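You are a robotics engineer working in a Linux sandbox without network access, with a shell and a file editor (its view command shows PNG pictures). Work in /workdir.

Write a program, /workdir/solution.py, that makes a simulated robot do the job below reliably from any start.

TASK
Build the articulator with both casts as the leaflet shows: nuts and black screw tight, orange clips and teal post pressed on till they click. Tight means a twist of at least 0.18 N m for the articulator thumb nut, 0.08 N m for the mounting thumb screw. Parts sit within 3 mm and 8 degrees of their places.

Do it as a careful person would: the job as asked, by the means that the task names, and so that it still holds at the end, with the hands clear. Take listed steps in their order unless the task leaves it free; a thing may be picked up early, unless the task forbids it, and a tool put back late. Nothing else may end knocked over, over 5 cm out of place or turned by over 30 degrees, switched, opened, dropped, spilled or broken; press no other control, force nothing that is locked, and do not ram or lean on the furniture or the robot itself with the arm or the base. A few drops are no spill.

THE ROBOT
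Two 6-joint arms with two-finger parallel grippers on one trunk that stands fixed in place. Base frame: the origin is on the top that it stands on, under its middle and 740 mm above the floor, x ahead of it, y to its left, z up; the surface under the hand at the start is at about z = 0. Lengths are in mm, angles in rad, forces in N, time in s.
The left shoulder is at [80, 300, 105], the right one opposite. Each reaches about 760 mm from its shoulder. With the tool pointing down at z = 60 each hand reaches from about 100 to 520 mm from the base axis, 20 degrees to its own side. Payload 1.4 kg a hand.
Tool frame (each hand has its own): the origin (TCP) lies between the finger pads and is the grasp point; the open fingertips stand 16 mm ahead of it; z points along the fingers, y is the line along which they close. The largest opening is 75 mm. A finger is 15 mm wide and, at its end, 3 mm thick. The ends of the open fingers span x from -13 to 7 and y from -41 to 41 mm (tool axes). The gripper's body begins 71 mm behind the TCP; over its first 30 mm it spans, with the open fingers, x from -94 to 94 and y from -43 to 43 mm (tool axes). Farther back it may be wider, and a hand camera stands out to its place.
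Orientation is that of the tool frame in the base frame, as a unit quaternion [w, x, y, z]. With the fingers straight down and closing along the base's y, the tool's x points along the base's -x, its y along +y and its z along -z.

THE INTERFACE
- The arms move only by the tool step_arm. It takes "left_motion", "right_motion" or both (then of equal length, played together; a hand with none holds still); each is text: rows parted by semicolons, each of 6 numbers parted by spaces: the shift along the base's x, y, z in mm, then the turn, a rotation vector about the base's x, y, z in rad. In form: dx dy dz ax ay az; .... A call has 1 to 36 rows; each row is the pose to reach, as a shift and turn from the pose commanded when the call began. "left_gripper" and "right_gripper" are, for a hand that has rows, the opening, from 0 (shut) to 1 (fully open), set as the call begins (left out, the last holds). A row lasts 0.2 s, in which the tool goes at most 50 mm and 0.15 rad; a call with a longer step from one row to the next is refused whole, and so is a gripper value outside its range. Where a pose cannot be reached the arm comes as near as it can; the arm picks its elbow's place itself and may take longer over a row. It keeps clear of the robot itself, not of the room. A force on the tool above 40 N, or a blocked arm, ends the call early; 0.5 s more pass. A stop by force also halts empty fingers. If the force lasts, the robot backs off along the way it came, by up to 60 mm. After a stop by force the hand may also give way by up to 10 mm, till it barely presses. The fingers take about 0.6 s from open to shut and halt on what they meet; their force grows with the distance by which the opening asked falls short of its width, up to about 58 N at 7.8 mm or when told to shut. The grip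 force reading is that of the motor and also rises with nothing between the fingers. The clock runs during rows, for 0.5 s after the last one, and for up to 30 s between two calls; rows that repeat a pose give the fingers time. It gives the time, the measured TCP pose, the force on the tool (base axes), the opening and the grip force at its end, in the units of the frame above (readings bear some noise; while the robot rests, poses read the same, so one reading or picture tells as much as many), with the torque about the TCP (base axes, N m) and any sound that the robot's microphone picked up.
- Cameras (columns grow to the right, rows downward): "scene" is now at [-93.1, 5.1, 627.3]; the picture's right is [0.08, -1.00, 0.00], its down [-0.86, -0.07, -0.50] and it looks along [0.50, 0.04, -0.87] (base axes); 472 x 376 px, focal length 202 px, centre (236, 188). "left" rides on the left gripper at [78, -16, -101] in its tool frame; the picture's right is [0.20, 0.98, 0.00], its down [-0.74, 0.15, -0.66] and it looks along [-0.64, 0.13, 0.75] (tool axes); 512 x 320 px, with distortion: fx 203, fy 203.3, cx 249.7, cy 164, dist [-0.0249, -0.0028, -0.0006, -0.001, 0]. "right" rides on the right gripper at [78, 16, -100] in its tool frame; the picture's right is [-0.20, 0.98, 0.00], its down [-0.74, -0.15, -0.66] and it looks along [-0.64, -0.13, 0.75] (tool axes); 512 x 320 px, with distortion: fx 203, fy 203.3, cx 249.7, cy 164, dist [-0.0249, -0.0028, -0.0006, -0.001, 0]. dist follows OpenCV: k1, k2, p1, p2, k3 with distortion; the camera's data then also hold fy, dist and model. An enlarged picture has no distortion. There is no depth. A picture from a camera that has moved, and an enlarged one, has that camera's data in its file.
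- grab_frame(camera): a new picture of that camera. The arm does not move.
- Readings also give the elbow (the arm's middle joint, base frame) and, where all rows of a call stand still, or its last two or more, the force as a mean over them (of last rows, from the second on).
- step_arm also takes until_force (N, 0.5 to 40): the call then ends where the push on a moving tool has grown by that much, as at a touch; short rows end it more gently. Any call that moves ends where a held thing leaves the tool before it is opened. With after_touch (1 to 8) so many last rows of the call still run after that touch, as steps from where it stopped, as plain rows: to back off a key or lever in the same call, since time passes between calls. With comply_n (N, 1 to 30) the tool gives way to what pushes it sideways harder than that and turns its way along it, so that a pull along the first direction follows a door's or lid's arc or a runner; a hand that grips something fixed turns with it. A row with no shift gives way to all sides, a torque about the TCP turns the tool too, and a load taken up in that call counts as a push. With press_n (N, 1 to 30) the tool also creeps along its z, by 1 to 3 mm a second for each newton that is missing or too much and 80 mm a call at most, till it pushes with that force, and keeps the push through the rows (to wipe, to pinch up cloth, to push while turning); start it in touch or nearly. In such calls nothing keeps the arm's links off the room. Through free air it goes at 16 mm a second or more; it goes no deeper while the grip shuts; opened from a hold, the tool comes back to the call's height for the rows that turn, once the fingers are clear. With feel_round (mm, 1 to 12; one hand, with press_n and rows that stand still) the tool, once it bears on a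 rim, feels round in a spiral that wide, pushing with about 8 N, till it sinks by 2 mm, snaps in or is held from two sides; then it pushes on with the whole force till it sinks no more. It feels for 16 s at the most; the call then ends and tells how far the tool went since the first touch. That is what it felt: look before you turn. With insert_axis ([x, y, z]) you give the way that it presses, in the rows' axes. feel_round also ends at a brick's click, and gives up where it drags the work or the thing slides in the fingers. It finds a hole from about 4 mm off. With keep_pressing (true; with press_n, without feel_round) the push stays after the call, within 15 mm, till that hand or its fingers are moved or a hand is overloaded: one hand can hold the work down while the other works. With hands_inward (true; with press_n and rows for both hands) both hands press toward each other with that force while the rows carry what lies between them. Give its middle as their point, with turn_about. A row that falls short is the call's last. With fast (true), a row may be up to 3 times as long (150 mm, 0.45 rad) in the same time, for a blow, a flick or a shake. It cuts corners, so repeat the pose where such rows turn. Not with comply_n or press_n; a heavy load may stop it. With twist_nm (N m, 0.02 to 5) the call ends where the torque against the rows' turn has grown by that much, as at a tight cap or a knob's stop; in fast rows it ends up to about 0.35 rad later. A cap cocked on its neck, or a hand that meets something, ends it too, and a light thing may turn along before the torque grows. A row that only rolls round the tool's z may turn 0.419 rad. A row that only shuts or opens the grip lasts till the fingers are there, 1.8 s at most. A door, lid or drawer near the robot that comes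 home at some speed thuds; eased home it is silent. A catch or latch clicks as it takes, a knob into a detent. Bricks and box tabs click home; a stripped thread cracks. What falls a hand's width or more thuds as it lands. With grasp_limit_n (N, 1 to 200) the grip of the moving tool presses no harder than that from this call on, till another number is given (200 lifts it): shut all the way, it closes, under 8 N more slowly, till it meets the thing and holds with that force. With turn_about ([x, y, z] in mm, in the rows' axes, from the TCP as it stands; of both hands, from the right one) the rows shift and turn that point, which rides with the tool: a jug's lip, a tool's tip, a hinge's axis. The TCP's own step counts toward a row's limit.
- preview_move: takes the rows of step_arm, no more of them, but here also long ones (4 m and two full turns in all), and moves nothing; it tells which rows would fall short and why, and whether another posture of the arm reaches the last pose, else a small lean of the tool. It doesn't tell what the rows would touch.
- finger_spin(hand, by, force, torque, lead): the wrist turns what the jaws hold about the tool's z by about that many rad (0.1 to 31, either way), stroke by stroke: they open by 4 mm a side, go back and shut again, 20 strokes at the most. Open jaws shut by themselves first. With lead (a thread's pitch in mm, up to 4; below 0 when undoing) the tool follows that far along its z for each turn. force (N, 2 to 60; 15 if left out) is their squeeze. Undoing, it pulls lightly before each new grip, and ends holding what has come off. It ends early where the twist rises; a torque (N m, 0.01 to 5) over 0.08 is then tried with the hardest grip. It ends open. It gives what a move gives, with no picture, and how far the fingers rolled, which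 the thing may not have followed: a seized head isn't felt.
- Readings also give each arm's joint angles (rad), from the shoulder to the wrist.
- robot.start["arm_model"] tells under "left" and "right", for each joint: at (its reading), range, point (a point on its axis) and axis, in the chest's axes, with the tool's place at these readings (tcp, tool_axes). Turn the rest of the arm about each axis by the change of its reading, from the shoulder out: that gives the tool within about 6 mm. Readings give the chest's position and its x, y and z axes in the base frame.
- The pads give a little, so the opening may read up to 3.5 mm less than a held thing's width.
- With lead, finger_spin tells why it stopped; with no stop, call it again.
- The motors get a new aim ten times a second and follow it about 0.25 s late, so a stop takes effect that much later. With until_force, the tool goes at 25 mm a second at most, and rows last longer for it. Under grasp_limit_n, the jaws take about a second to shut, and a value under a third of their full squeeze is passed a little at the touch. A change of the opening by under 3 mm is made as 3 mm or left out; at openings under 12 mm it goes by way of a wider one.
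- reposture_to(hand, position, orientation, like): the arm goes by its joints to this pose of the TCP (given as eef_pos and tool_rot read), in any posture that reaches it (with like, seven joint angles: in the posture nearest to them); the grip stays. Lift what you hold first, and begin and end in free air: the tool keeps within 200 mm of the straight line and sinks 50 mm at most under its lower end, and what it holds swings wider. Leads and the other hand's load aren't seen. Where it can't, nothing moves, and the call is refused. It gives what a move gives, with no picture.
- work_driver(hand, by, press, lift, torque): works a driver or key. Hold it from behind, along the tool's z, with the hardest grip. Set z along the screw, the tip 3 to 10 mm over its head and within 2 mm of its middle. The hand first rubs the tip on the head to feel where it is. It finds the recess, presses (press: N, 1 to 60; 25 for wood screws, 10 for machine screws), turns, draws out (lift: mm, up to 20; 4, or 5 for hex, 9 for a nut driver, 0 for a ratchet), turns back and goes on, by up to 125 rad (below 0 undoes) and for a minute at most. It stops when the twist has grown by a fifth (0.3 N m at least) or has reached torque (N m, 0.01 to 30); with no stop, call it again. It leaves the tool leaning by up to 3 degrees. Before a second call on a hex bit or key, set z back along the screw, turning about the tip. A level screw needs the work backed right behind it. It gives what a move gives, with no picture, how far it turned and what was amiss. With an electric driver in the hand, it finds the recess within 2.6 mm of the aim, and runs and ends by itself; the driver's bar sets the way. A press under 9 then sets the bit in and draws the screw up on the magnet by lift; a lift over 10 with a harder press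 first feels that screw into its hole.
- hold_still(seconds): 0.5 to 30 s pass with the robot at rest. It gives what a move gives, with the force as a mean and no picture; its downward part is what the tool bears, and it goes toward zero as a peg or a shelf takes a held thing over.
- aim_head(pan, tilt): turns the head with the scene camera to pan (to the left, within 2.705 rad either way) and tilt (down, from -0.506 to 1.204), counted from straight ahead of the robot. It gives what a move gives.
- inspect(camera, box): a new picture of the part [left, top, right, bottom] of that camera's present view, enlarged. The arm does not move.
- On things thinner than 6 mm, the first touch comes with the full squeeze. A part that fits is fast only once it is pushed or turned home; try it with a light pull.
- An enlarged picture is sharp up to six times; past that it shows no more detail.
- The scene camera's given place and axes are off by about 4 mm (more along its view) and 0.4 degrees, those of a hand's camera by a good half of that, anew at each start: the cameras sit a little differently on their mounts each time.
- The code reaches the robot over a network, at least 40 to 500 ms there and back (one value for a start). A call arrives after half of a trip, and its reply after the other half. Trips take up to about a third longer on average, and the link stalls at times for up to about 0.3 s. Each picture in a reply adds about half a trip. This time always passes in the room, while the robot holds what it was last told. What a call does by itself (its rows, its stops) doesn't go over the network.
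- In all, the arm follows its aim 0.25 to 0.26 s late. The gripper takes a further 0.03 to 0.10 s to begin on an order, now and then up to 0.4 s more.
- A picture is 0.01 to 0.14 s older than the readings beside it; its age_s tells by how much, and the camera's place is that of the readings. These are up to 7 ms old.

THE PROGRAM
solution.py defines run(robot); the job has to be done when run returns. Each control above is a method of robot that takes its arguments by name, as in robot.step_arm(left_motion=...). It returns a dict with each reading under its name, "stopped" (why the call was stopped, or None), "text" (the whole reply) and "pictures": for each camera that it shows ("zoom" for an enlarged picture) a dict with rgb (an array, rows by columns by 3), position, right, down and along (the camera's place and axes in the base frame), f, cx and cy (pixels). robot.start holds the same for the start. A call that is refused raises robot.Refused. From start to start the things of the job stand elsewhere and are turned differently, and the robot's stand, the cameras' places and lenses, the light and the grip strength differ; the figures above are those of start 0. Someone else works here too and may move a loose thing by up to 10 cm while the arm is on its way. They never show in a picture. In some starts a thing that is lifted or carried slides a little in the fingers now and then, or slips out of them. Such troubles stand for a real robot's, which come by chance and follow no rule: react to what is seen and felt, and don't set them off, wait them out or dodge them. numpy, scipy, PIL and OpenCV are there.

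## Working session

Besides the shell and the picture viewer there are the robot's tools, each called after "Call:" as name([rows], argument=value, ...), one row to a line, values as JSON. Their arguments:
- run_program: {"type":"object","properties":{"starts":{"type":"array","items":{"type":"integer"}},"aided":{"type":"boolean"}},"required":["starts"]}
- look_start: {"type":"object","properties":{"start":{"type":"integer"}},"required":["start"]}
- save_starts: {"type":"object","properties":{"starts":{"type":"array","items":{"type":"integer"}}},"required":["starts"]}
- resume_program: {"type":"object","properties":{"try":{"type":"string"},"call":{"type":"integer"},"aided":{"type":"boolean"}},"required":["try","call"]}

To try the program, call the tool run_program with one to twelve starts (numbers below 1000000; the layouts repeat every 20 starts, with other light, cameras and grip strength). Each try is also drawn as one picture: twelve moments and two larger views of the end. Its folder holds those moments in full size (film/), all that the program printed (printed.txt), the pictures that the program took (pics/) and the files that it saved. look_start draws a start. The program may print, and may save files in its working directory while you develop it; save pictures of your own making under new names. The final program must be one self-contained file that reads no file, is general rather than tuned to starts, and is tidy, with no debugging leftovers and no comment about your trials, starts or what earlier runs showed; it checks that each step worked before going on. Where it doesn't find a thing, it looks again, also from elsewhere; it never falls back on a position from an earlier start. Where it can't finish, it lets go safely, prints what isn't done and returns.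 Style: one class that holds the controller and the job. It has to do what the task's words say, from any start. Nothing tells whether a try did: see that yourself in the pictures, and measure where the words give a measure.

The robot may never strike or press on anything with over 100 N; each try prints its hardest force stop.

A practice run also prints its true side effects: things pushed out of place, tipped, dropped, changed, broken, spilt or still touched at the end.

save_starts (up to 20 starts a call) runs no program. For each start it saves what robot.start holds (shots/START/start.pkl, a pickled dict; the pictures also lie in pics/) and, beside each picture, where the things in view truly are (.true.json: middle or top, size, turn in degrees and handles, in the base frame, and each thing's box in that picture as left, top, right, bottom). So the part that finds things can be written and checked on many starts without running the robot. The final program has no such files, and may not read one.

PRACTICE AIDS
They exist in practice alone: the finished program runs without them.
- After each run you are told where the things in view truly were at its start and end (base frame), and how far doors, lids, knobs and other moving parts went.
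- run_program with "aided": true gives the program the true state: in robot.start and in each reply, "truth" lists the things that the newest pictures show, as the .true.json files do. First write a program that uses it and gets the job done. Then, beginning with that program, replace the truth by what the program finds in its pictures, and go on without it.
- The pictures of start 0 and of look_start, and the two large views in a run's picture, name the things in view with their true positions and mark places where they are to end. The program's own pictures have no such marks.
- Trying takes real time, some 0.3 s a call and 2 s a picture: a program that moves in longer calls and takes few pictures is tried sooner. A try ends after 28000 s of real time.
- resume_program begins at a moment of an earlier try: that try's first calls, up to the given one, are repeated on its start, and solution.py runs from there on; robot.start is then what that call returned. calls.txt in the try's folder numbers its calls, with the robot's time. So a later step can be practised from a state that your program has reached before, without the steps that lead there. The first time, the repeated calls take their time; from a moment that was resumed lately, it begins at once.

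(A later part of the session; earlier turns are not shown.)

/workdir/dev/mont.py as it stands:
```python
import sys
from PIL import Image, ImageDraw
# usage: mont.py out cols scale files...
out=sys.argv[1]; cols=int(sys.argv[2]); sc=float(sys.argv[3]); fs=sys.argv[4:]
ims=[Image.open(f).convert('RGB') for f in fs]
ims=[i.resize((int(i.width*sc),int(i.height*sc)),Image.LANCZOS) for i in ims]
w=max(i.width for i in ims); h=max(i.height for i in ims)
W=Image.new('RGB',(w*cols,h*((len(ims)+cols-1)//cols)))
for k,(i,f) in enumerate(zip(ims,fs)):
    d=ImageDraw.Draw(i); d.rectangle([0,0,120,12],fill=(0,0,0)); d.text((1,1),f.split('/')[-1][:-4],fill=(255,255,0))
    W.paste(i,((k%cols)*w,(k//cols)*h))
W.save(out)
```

```bash
cd /workdir && cut -c1-230 runs/021_start0/printed.txt | head -190
```

```text
[437 0s] arm [ 0.54 -0.8  93.85 -0.85  0.07  0.06]
[437 0s] grip clip (13) left yaw 1 tilt 0 cost 12.3 0.1s take seat
[448 730s] grasp True 14.0 tool miss [ 0.17 -0.19 -0.38] at [228.1 263.    7.8   0.3  -0.1 179. ]
[452 738s]   misfit 0.51 [-0.36 -0.02 14.81] [-0.05 -0.66 -0.24]
[452 738s] SNAP 12a
[453 741s]    h 13 part in base [  74.03  -20.02  115.01    0.01   -0.37 -179.82] [0.3, -0.4, -0.5]
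[454 742s]    h 10 part in base [  73.98  -19.92  112.19    0.01   -0.37 -179.82] [0.3, -1.3, 1.0]
[455 743s]    h 7 part in base [  73.99  -19.84  108.24   -0.13   -0.25 -179.82] [1.7, -0.7, -0.4]
[456 745s]    h 4 part in base [  74.05  -20.72  106.72    0.07   -0.42 -179.94] [3.0, -1.1, 2.7]
[457 746s]    h 1 part in base [  73.38  -20.15  106.63    0.42   -0.71 -179.94] [-0.1, 0.5, 0.7]
[458 747s]    h -2 part in base [  73.65  -20.36  105.97    0.62   -0.88 -179.95] [0.9, -0.5, 3.8]
[459 749s]    h -5 part in base [  73.71  -20.57  105.65    0.82   -1.06 -179.72] [0.7, -1.4, 6.4]
[461 749s] part in base [  73.81  -20.34  106.4     1.12   -1.12 -179.75]
[461 749s] SNAP 12b
[461 749s] levers [-0.01 -0.31 -0.22  0.03 -0.03  0.  ]
[462 751s]    F 4 True part in base [  74.56  -19.87  105.71    1.2    -0.94 -179.51] [-0.3, -0.6, 4.6] [0.06, 0.03, -0.01] [-0.1  0.1  0.1 -0.1  0.1  0.1]
[463 752s]    F 8 True part in base [  74.09  -19.62  105.17    1.23   -0.62 -179.63] [0.7, 0.2, 8.6] [0.03, 0.05, -0.02] [ 0.   0.1  0.2 -0.1  0.3  0.1]
[464 753s]    F 12 True part in base [  74.09  -20.04  104.58    1.41   -0.54 -179.68] [0.2, 0.9, 11.6] [-0.05, 0.09, -0.01] [ 0.1  0.1  0.3 -0.3  0.4  0.2]
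[465 755s]    F 16 True part in base [  74.23  -19.27  103.83    1.21   -0.37 -179.57] [-1.0, 0.4, 13.2] [0.03, 0.05, -0.02] [ 0.   0.1  0.4 -0.3  0.4  0.2]
[466 756s] step_arm {'heard': 'snap'}
[466 756s]    F 20 True part in base [  74.24  -19.65  102.86    1.25   -0.17 -179.68] [0.1, 0.5, 16.4] [0.01, 0.1, 0.02] [ 0.1  0.2  0.5 -0.4  0.5  0.2]
[467 757s]    F 24 True part in base [  74.24  -19.63  101.93    0.78    0.23 -179.68] [-0.9, 0.7, 19.3] [0.03, 0.11, -0.04] [ 0.1  0.6  0.2 -0.1  0.5  0.2]
[468 758s]    F 28 True part in base [  73.81  -20.2   101.42    0.77    0.23 -179.68] [-0.6, 0.2, 23.1] [0.03, 0.15, -0.02] [ 0.3  0.6  0.3 -0.2  0.5  0.3]
[469 760s]    F 32 True part in base [  73.7   -18.26   99.87    0.37    0.57 -179.56] [0.4, -0.2, 28.3] [0.08, 0.19, -0.05] [ 0.   0.6  0.7 -0.3  0.5  0.2]
[470 761s]    back [  73.8   -20.44  104.83    0.95   -0.39 -179.45] [0.2, 0.7, 4.2]
[472 761s] part in base [  74.05  -20.46  105.17    1.17   -0.41 -179.48]
[476 765s] RELEASED clip (13) [  74.56  -20.24  104.97    2.24    0.27 -178.61]
[476 765s] SNAP 13
[476 765s] grip clip (14) left yaw 1 tilt 15 cost 4.9 0.1s take seat
[487 782s] grasp True 14.0 tool miss [-0.36 -0.15 -0.35] at [228.1 212.1   8.   -0.3   0.8  -0.1]
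[491 790s]   misfit 1.33 [ 1.1   0.1  17.21] [ 0.55 -0.99  0.15]
[494 794s]   misfit 0.73 [ 0.43 -0.24 17.22] [ 0.06 -1.2  -0.19]
[494 794s] SNAP 13a
[495 796s]    h 13 part in base [ 74.03  20.03 117.76   0.03  -0.85  -0.23] [-0.1, 0.3, 0.6]
[496 797s]    h 10 part in base [ 73.86  21.03 115.01   0.11  -0.76  -0.11] [-0.6, -0.8, 1.1]
[497 799s]    h 7 part in base [ 74.86  20.24 112.49   0.03  -0.85  -0.11] [0.5, -0.4, -0.5]
[498 800s]    h 4 part in base [ 74.14  20.47 107.89   0.1   -0.6   -0.13] [1.0, -2.2, 1.2]
[499 801s]    h 1 part in base [ 74.87  20.29 106.49   0.01  -0.85  -0.  ] [0.8, 0.9, 3.0]
[500 803s]    h -2 part in base [ 74.49  19.81 106.14  -0.18  -1.07  -0.12] [-0.3, -0.7, 4.1]
[501 804s]    h -5 part in base [ 75.29  20.03 106.19  -0.22  -1.15  -0.12] [1.1, -0.7, 5.5]
[503 804s] part in base [ 74.61  19.3  106.28  -0.27  -0.68  -0.24]
[503 804s] SNAP 13b
[503 804s] levers [-0.01 -0.29 -0.27 -0.02  0.    0.  ]
[504 806s]    F 4 True part in base [ 74.04  19.01 106.02  -0.43  -0.88  -0.12] [0.3, 0.0, 2.7] [0.01, -0.03, -0.01] [ 0.1 -0.3  0.4 -0.3  0.1  0.2]
[505 807s]    F 8 True part in base [ 74.13  19.27 105.77  -0.42  -0.85  -0.3 ] [-0.8, 0.0, 5.8] [-0.05, -0.01, 0.01] [ 0.1 -0.3  0.4 -0.4 -0.   0. ]
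[506 809s]    F 12 True part in base [ 73.91  19.78 105.23  -0.43  -0.69  -0.2 ] [-0.2, 0.3, 10.1] [0.03, -0.04, -0.01] [-0.1 -0.3  0.6 -0.4 -0.1  0. ]
[507 810s]    F 16 True part in base [ 72.92  19.35 104.38  -0.4   -0.48  -0.34] [0.0, 0.8, 13.3] [0.02, 0.0, 0.0] [ 0.1 -0.2  0.7 -0.4 -0.2  0. ]
[508 811s] step_arm {'heard': 'snap'}
[508 811s]    F 20 True part in base [ 73.01  19.32 102.74  -0.26  -0.31  -0.33] [0.0, -1.1, 18.1] [-0.04, -0.06, -0.05] [ 0.1 -0.   0.8 -0.5 -0.2  0. ]
[509 813s]    F 24 True part in base [ 71.84  19.03 102.1   -0.1   -0.09  -0.39] [1.6, 1.1, 19.9] [-0.03, -0.03, -0.05] [ 0.2  0.1  0.8 -0.3 -0.2  0.1]
[510 814s]    F 28 True part in base [70.56 20.19 99.39  0.27  0.34 -0.38] [-0.5, 0.0, 24.2] [0.03, -0.08, -0.06] [ 0.2  0.3  1.2 -0.3 -0.2  0.1]
[511 815s]    F 32 True part in base [70.   21.15 96.81  0.7   0.98 -0.44] [-0.8, 0.7, 24.7] [-0.11, -0.12, -0.01] [ 0.1  0.8  1.2 -0.1 -0.3 -0.1]
[512 817s]    back [ 74.29  19.39 105.09  -0.19  -0.66  -0.28] [-1.0, 0.7, 2.3]
[514 817s] part in base [ 74.71  19.67 105.15  -0.11  -0.69  -0.31]
[518 821s] RELEASED clip (14) [ 75.4   19.84 104.7    0.11  -1.97  -0.58]
[518 821s] SNAP 14
[518 821s] grip post (15) left yaw 0 tilt 10 cost 2.0 0.8s take seat
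[529 838s] grasp True 13.7 tool miss [0.61 0.09 0.1 ] at [173.8 231.1   7.9   0.3  -0.4   0.6]
[533 846s]   misfit 1.11 [ 0.95 -0.35 13.91] [0.28 0.48 0.06]
[536 850s]   misfit 1.02 [ 0.63  0.76 13.63] [0.18 0.02 0.31]
[539 853s]   misfit 0.47 [ 0.41 -0.07 14.97] [-0.19 -0.23  0.17]
[539 853s] SNAP 14a
[540 856s]    h 11 part in base [ 39.13   0.16 112.23  -0.08   0.03   0.19] [-1.1, 0.9, -0.7]
[541 857s]    h 8 part in base [ 38.87  -0.36 110.51  -0.15  -0.05   0.07] [1.4, -0.5, 0.2]
[542 858s]    h 5 part in base [ 38.94  -0.4  107.5   -0.12  -0.01   0.13] [1.5, 0.1, 0.8]
[543 860s]    h 2 part in base [ 39.74  -0.62 105.82  -0.29  -0.33   0.14] [0.9, 0.1, -0.2]
[544 861s]    h -1 part in base [ 39.84   0.24 102.58  -0.2   -0.25   0.2 ] [0.1, 0.2, 1.9]
[545 862s]    h -4 part in base [ 39.47  -0.2  101.86  -0.28  -0.33   0.08] [1.9, -1.2, 5.1]
[546 864s]    h -7 part in base [ 39.86  -0.59 101.91  -0.44  -0.49   0.07] [0.6, -0.9, 5.3]
[547 865s]    h -10 part in base [ 39.87  -0.6  101.98  -0.56  -0.61   0.07] [1.6, -0.6, 7.4]
[549 865s] part in base [ 40.28  -0.9  102.71  -0.73  -0.73   0.15]
[549 865s] SNAP 14b
[549 865s] levers [-0.01 -0.27 -0.26 -0.01 -0.01  0.  ]
[550 867s]    F 4 True part in base [ 39.9   -1.02 102.41  -0.66  -0.65   0.2 ] [1.3, -0.1, 2.0] [0.03, 0.04, -0.03] [ 0.1  0.1 -0.   0.1  0.   0.1]
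[551 868s]    F 8 True part in base [ 39.78  -1.52 102.11  -0.55  -0.85   0.06] [-0.1, 0.1, 8.2] [0.06, 0.02, -0.04] [ 0.3  0.1  0.1 -0.1  0.2  0.2]
[552 870s]    F 12 True part in base [ 39.9   -0.74 101.1   -0.46  -0.77   0.12] [0.1, -0.7, 11.2] [0.05, 0.05, -0.01] [ 0.2  0.1  0.3 -0.2  0.2  0.1]
[553 871s]    F 16 True part in base [ 39.12  -0.77 100.58  -0.38  -0.69   0.01] [-0.2, -0.6, 15.1] [0.01, 0.03, -0.02] [ 0.3  0.1  0.4 -0.2  0.2  0.1]
[554 872s]    F 20 True part in base [ 38.33  -0.85 100.35  -0.39  -0.69  -0.05] [0.1, 0.4, 16.5] [0.04, 0.04, 0.01] [ 0.4 -0.1  0.6 -0.2  0.2  0.2]
[555 874s] step_arm {'heard': 'snap'}
[555 874s]    F 24 True part in base [38.59  0.03 99.02 -0.15 -0.53  0.07] [-0.3, 0.8, 19.1] [0.1, 0.11, 0.0] [ 0.3  0.1  0.7 -0.2  0.3  0.2]
[556 875s]    F 28 True part in base [38.05  1.24 96.72  0.1  -0.21  0.13] [-0.8, -0.5, 23.1] [0.1, 0.08, -0.02] [ 0.2  0.2  1.1 -0.3  0.2  0.1]
[557 876s]    F 32 True part in base [37.15  1.4  93.47  0.67  0.35  0.03] [-0.3, 0.1, 24.3] [0.04, 0.03, -0.05] [ 0.3  0.9  1.1 -0.2  0.2  0.1]
[558 878s]    back [ 39.52  -0.4  100.78  -0.23  -0.77   0.08] [-1.0, 0.7, 3.0]
[560 878s] part in base [ 40.22  -0.39 101.58  -0.32  -0.93   0.19]
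[564 882s] RELEASED post (15) [ 40.07  -0.6  101.94   0.1   -0.89   0.12]
[564 882s] SNAP 15
[564 882s] grip incisal pin (16) left yaw 60 tilt 20 cost 4.9 1.2s take seat
[575 902s] grasp True 14.0 tool miss [-0.25 -0.66  0.31] at [186.5 461.7   7.7  -0.2  -0.2   0.9]
[580 917s]   misfit 2.32 [ 1.88 -1.06 80.34] [-0.85  0.46  0.79]
[583 921s]   pic l 452  [ 0.   0.   0.1  0.  -0.  -0. ] mat:100 bas:96 bri3:95 pin7:100 low8:100 wax9:100 upp10:47 upp11:83 upp12:98 cli13:100 pos15:100 inc16:92  inhand [ 0.5  1.5 -0.1  0.9 -0.3  0.2]
[583 921s]   misfit 2.42 [-0.07 -2.21 78.73] [ 1.07 -0.55 -0.12]
[586 924s]   pic l 455  [ 0.1  0.   0.   0.  -0.  -0. ] mat:100 bas:87 bri3:91 pin7:100 low8:100 wax9:100 upp10:54 upp11:85 upp12:98 cli13:100 pos15:97 inc16:93  inhand [-0.1  0.1 -0.1  0.   0.1  0.2]
[586 924s]   misfit 2.12 [ 0.56 -1.88 79.46] [ 0.78 -0.4  -0.16]
[589 928s]   misfit 0.61 [-0.21 -0.52 79.54] [ 0.1  -0.25  0.07]
[589 928s] SNAP 15a
[590 930s]    h 76 part in base [ -63.03    0.56  103.85   -0.17   -0.03 -135.04] [0.1, -0.8, -0.3]
[591 931s]    h 73 part in base [ -62.33    0.34  100.59   -0.16   -0.11 -134.92] [0.1, 0.4, -0.6]
[592 933s]    h 70 part in base [ -61.77   -0.7    98.36   -0.14   -0.47 -134.93] [-0.2, -0.9, 0.8]
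[593 934s]    h 67 part in base [ -61.42   -1.29   95.34   -0.13   -0.61 -134.93] [-0.7, -1.3, -1.0]
[594 935s]    h 64 part in base [ -61.77   -1.49   91.18   -0.13   -0.61 -135.04] [0.4, -0.7, 0.3]
[595 937s]    h 61 part in base [ -61.27   -1.33   88.93   -0.14   -0.46 -134.93] [0.3, -1.0, 0.1]
[596 939s]    h 53 part in base [ -61.74   -1.36   81.07   -0.06   -0.37 -135.01] [0.8, -1.3, -0.1]
[597 941s]    h 45 part in base [ -61.33   -0.78   72.8    -0.05   -0.44 -134.9 ] [0.4, 0.6, 0.3]
[598 943s]    h 37 part in base [ -61.16   -0.8    64.68   -0.05   -0.44 -134.9 ] [0.0, -0.5, 0.5]
[599 945s]    h 29 part in base [ -61.4    -1.23   57.51   -0.02   -0.28 -134.99] [1.5, 0.7, 0.6]
[600 947s]    h 21 part in base [ -62.05   -0.91   48.23   -0.07   -0.2  -135.  ] [-0.3, -0.7, 0.4]
[601 949s]    h 13 part in base [ -61.84   -1.02   40.4    -0.07   -0.27 -135.  ] [0.6, 0.1, 0.8]
[602 951s]    h 5 part in base [ -61.84   -0.94   32.51    0.02   -0.32 -134.97] [0.7, -1.4, 0.2]
[603 953s]    h -3 part in base [ -61.76   -0.81   25.71    0.03   -0.39 -134.97] [0.0, -0.4, 1.3]
[604 956s]    h -11 part in base [ -61.45   -1.76   25.59    0.05   -1.55 -134.87] [-1.2, -0.7, 5.9]
[606 956s]   pic l 591  [ 0.1  0.2 -0.1  0.1 -0.  -0. ] mat:100 bas:92 low6:87 pin7:100 low8:100 wax9:100 upp10:97 upp11:40 upp12:51 inc16:88  inhand [ 0.   0.   0.1  0.  -0.   0.2]
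[606 956s] part in base [ -61.59   -1.5    26.      0.06   -1.3  -134.77]
[606 956s] SNAP 15b
[610 960s] RELEASED incisal pin (16) [ -61.52   -1.55   26.01   -0.26   -1.38 -134.81]
[610 960s] SNAP 16
[610 960s] grip thumb screw (17) left yaw 45 tilt 10 cost 6.4 3.9s take seat
[622 987s] grasp True 25.9 tool miss [ 0.37 -0.02 -1.04] at [231.5 461.7  18.6  -0.1  -0.4   0.6]
[625 997s]   pic l 203  [-0.2 -0.3  0.2  0.1 -0.1  0.1] mat:100 bas:95 sle1:100 sle2:100 bri3:80 thu4:84 thu5:78 upp11:90 upp12:39 cli13:78 inc16:89 thu17:90  inhand [ 0.2  0.2 -0.   0.1 -0.2  0. ]
[626 997s]   pic l 732  [-0.4 -0.1 -0.4 -0.   0.1  0. ] bas:99 sle1:90 sle2:100 bri3:94 upp11:94 upp12:40 thu17:94  inhand [-0.   0.  -0.   0.   0.1 -0. ]
[626 997s]   misfit 3.94 [ 3.41 -1.8  18.79] [ 0.3   0.36 -0.13]
[628 1000s]   pic l 203  [-0.3  0.   0.7 -0.1 -0.1 -0. ] mat:100 bas:95 sle1:100 sle2:89 bri3:80 thu4:89 thu5:88 upp11:90 upp12:33 cli13:78 inc16:92 thu17:86  inhand [ 0.1  0.1 -0.1 -0.  -0.   0.2]
[629 1000s]   pic l 742  [-0.3 -0.1 -0.4 -0.   0.1  0. ] bas:98 sle1:92 sle2:100 bri3:92 upp11:95 upp12:37 thu17:92  inhand [-0.   0.   0.   0.1  0.   0.1]
[629 1000s]   misfit 0.84 [ 0.79  0.12 21.5 ] [ 0.12 -0.25  0.65]
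[629 1000s] SNAP 16a
[630 1003s]    h 17.4 part in base [  0.12   0.59 107.18   0.05  -0.13 -59.89] [-0.5, 0.9, 0.5]
[631 1004s]    h 14.399999999999999 part in base [  0.56   0.14 103.92   0.03  -0.19 -59.89] [-0.1, 0.2, 0.5]
[632 1006s]    h 11.399999999999999 part in base [  0.47   0.35 100.41   0.07  -0.08 -59.89] [-0.2, -0.8, -0.3]
[633 1007s]    h 8.399999999999999 part in base [ -0.09  -0.14  96.88   0.02  -0.   -59.89] [0.4, 0.2, -0.2]
[634 1008s]    h 5.399999999999999 part in base [ -0.25   0.38  96.62   0.07  -0.03 -59.89] [1.0, -0.2, 2.8]
[635 1010s]    h 2.3999999999999986 part in base [ -0.34   0.2   96.11  -0.09  -0.28 -59.9 ] [0.1, -0.2, 3.6]
[636 1011s]    h -0.6000000000000014 part in base [ -0.11   0.24  95.57  -0.23  -0.8  -59.9 ] [0.0, 0.8, 5.5]
[637 1011s]   pic l 203  [-0.2  0.2  0.3 -0.2  0.  -0.2] mat:100 bas:98 sle1:89 sle2:100 bri3:66 thu4:94 thu5:89 upp11:88 upp12:20 cli13:89 pos15:84 inc16:96 thu17:92  inhand [ 0.1  0.1 -0.1  0.  -0.1  0.2]
[638 1011s] part in base [  0.67   0.06  96.06  -0.23  -1.19 -59.45]
[638 1011s] SNAP 16b
[641 1015s]   pic l 203  [-0.1 -0.1  0.3 -0.1 -0.  -0.1] mat:98 bas:88 sle2:95 bri3:71 thu4:89 thu5:89 upp11:86 upp12:29 cli13:89 pos15:78 inc16:20 thu17:100 lef:97  
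[642 1015s] RELEASED thumb screw (17) [  0.46   0.1   96.47   0.12  -0.29 -59.58]
[642 1015s] SNAP 17
real time 893 cpu 26
```

View /workdir/runs/021_start0/film.png

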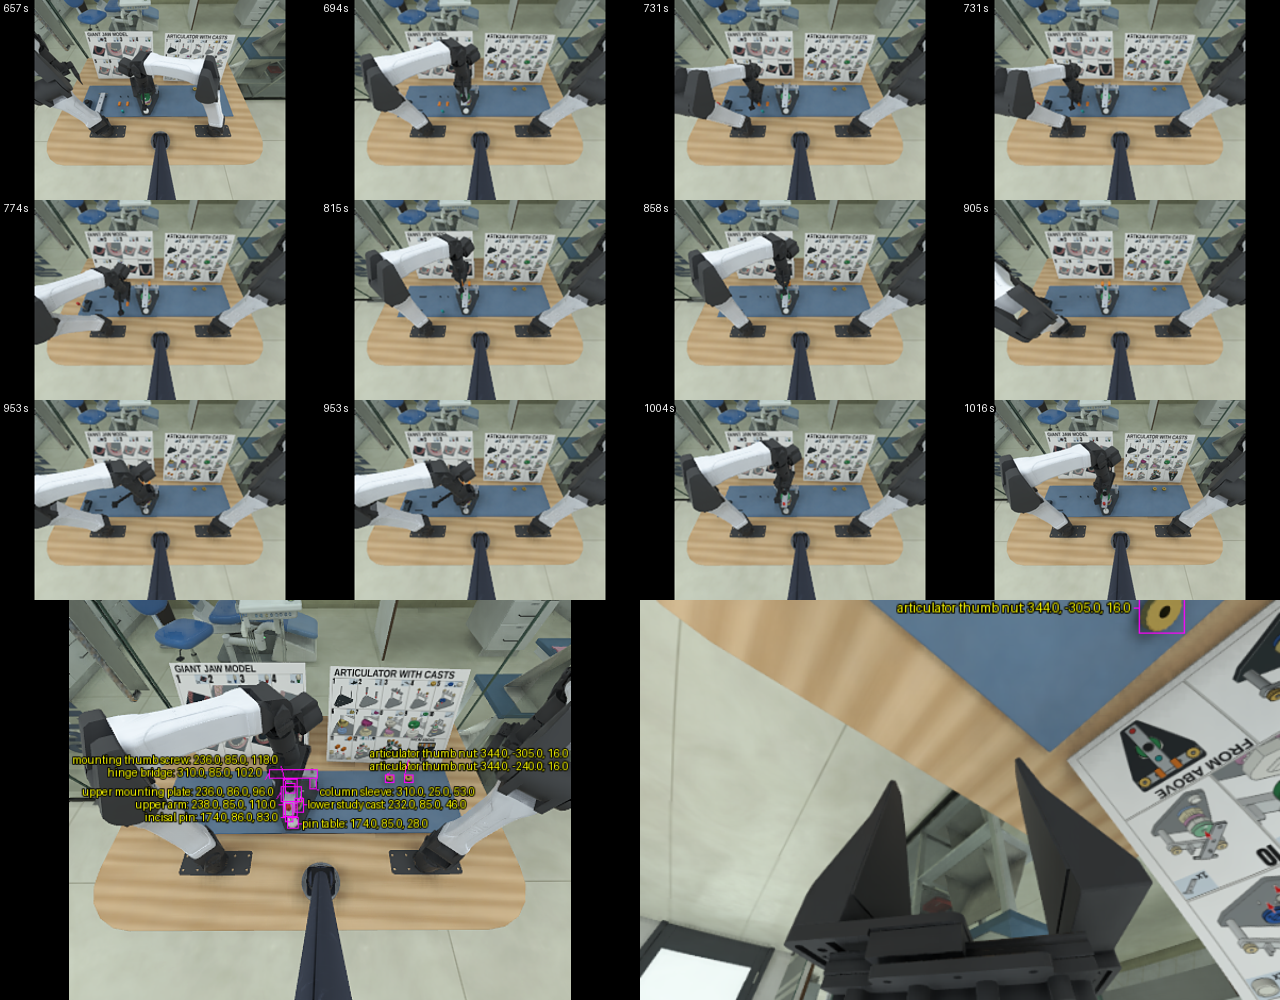

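```bash
cd /workdir/runs/021_start0 && python3 ../../dev/mont.py ../../pics/m.png 2 1 ov_0625.jpg ov_0626.jpg ov_0606.jpg ov_0641.jpg ov_0476.jpg ov_0560.jpg
```

```text
(no output)
```

View /workdir/pics/m.png

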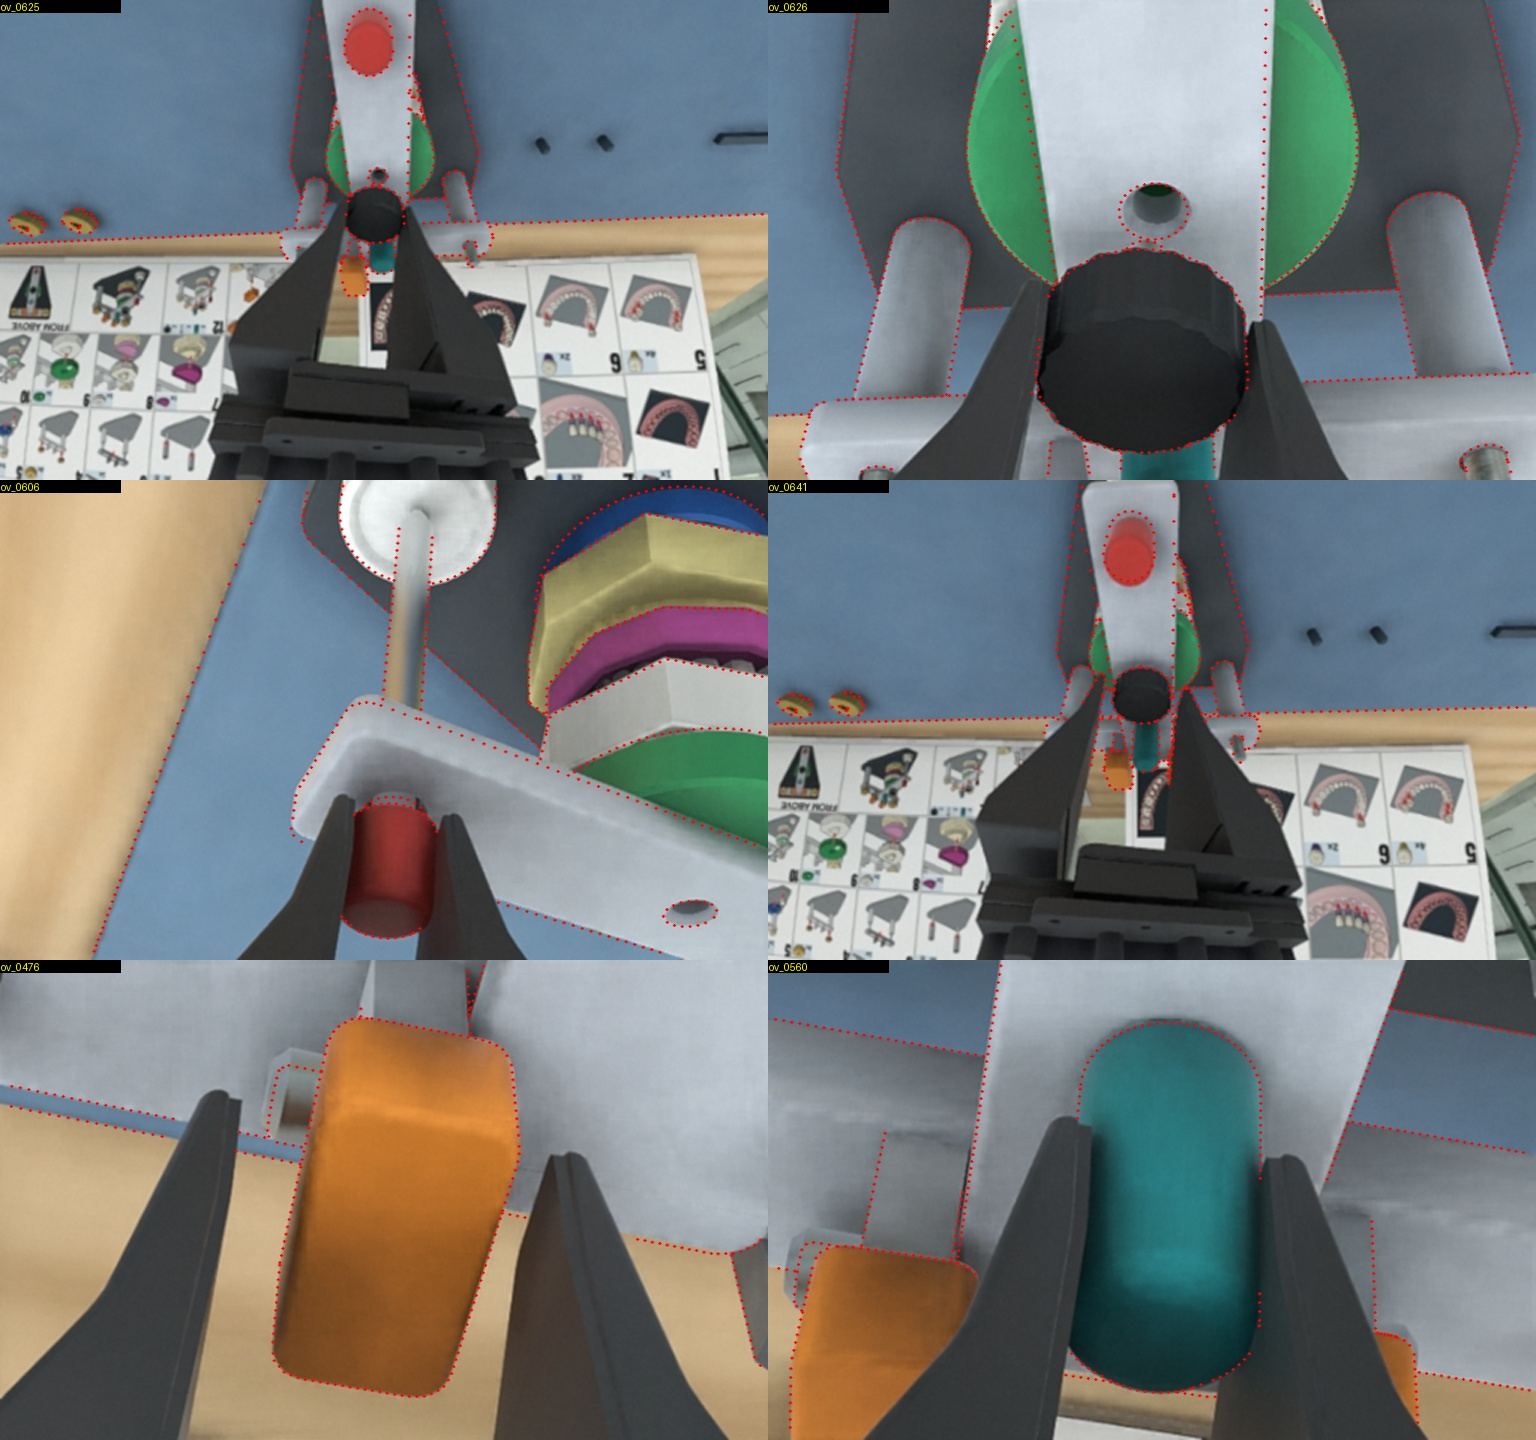

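```bash
cd /workdir && for d in 003 004 005 006 007 008; do echo $d $(ls runs/${d}*/pics | grep png | tr '\n' ' ' | cut -c1-400); done
```

```text
003 000_left.png 000_right.png 000_scene.png 003_scene.png 004_zoom.png 005_zoom.png 006_zoom.png 007_zoom.png 008_zoom.png 009_zoom.png 010_zoom.png 012_scene.png 013_zoom.png 014_zoom.png 015_zoom.png 016_zoom.png
004 000_left.png 000_right.png 000_scene.png 008_right.png 009_zoom.png 010_zoom.png 013_right.png 014_zoom.png 015_zoom.png 019_right.png 020_zoom.png 021_zoom.png 025_left.png 026_zoom.png 029_left.png 030_zoom.png 034_left.png 035_zoom.png 038_left.png 039_zoom.png 041_scene.png
005 000_left.png 000_right.png 000_scene.png 005_left.png 006_zoom.png 007_zoom.png 008_zoom.png 009_zoom.png 011_left.png 012_zoom.png 013_zoom.png 014_zoom.png 015_zoom.png 018_left.png 019_zoom.png 020_zoom.png 021_zoom.png 022_zoom.png 024_left.png 025_zoom.png 026_zoom.png 027_zoom.png 028_zoom.png 031_left.png 032_zoom.png 033_zoom.png 034_zoom.png 035_zoom.png 037_left.png 038_zoom.png 039_zoom
006 000_left.png 000_right.png 000_scene.png 079_left.png 082_left.png 086_left.png 091_left.png 095_left.png 100_left.png 105_left.png 106_left.png
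007 000_left.png 000_right.png 000_scene.png
008 000_left.png 000_right.png 000_scene.png
```

```bash
cd /workdir/runs/003_start0/pics && python3 ../../../dev/mont.py ../../../pics/m.png 3 1 004_zoom.png 005_zoom.png 006_zoom.png 007_zoom.png 008_zoom.png 009_zoom.png 010_zoom.png 013_zoom.png 014_zoom.png 015_zoom.png 016_zoom.png
```

```text
(no output)
```

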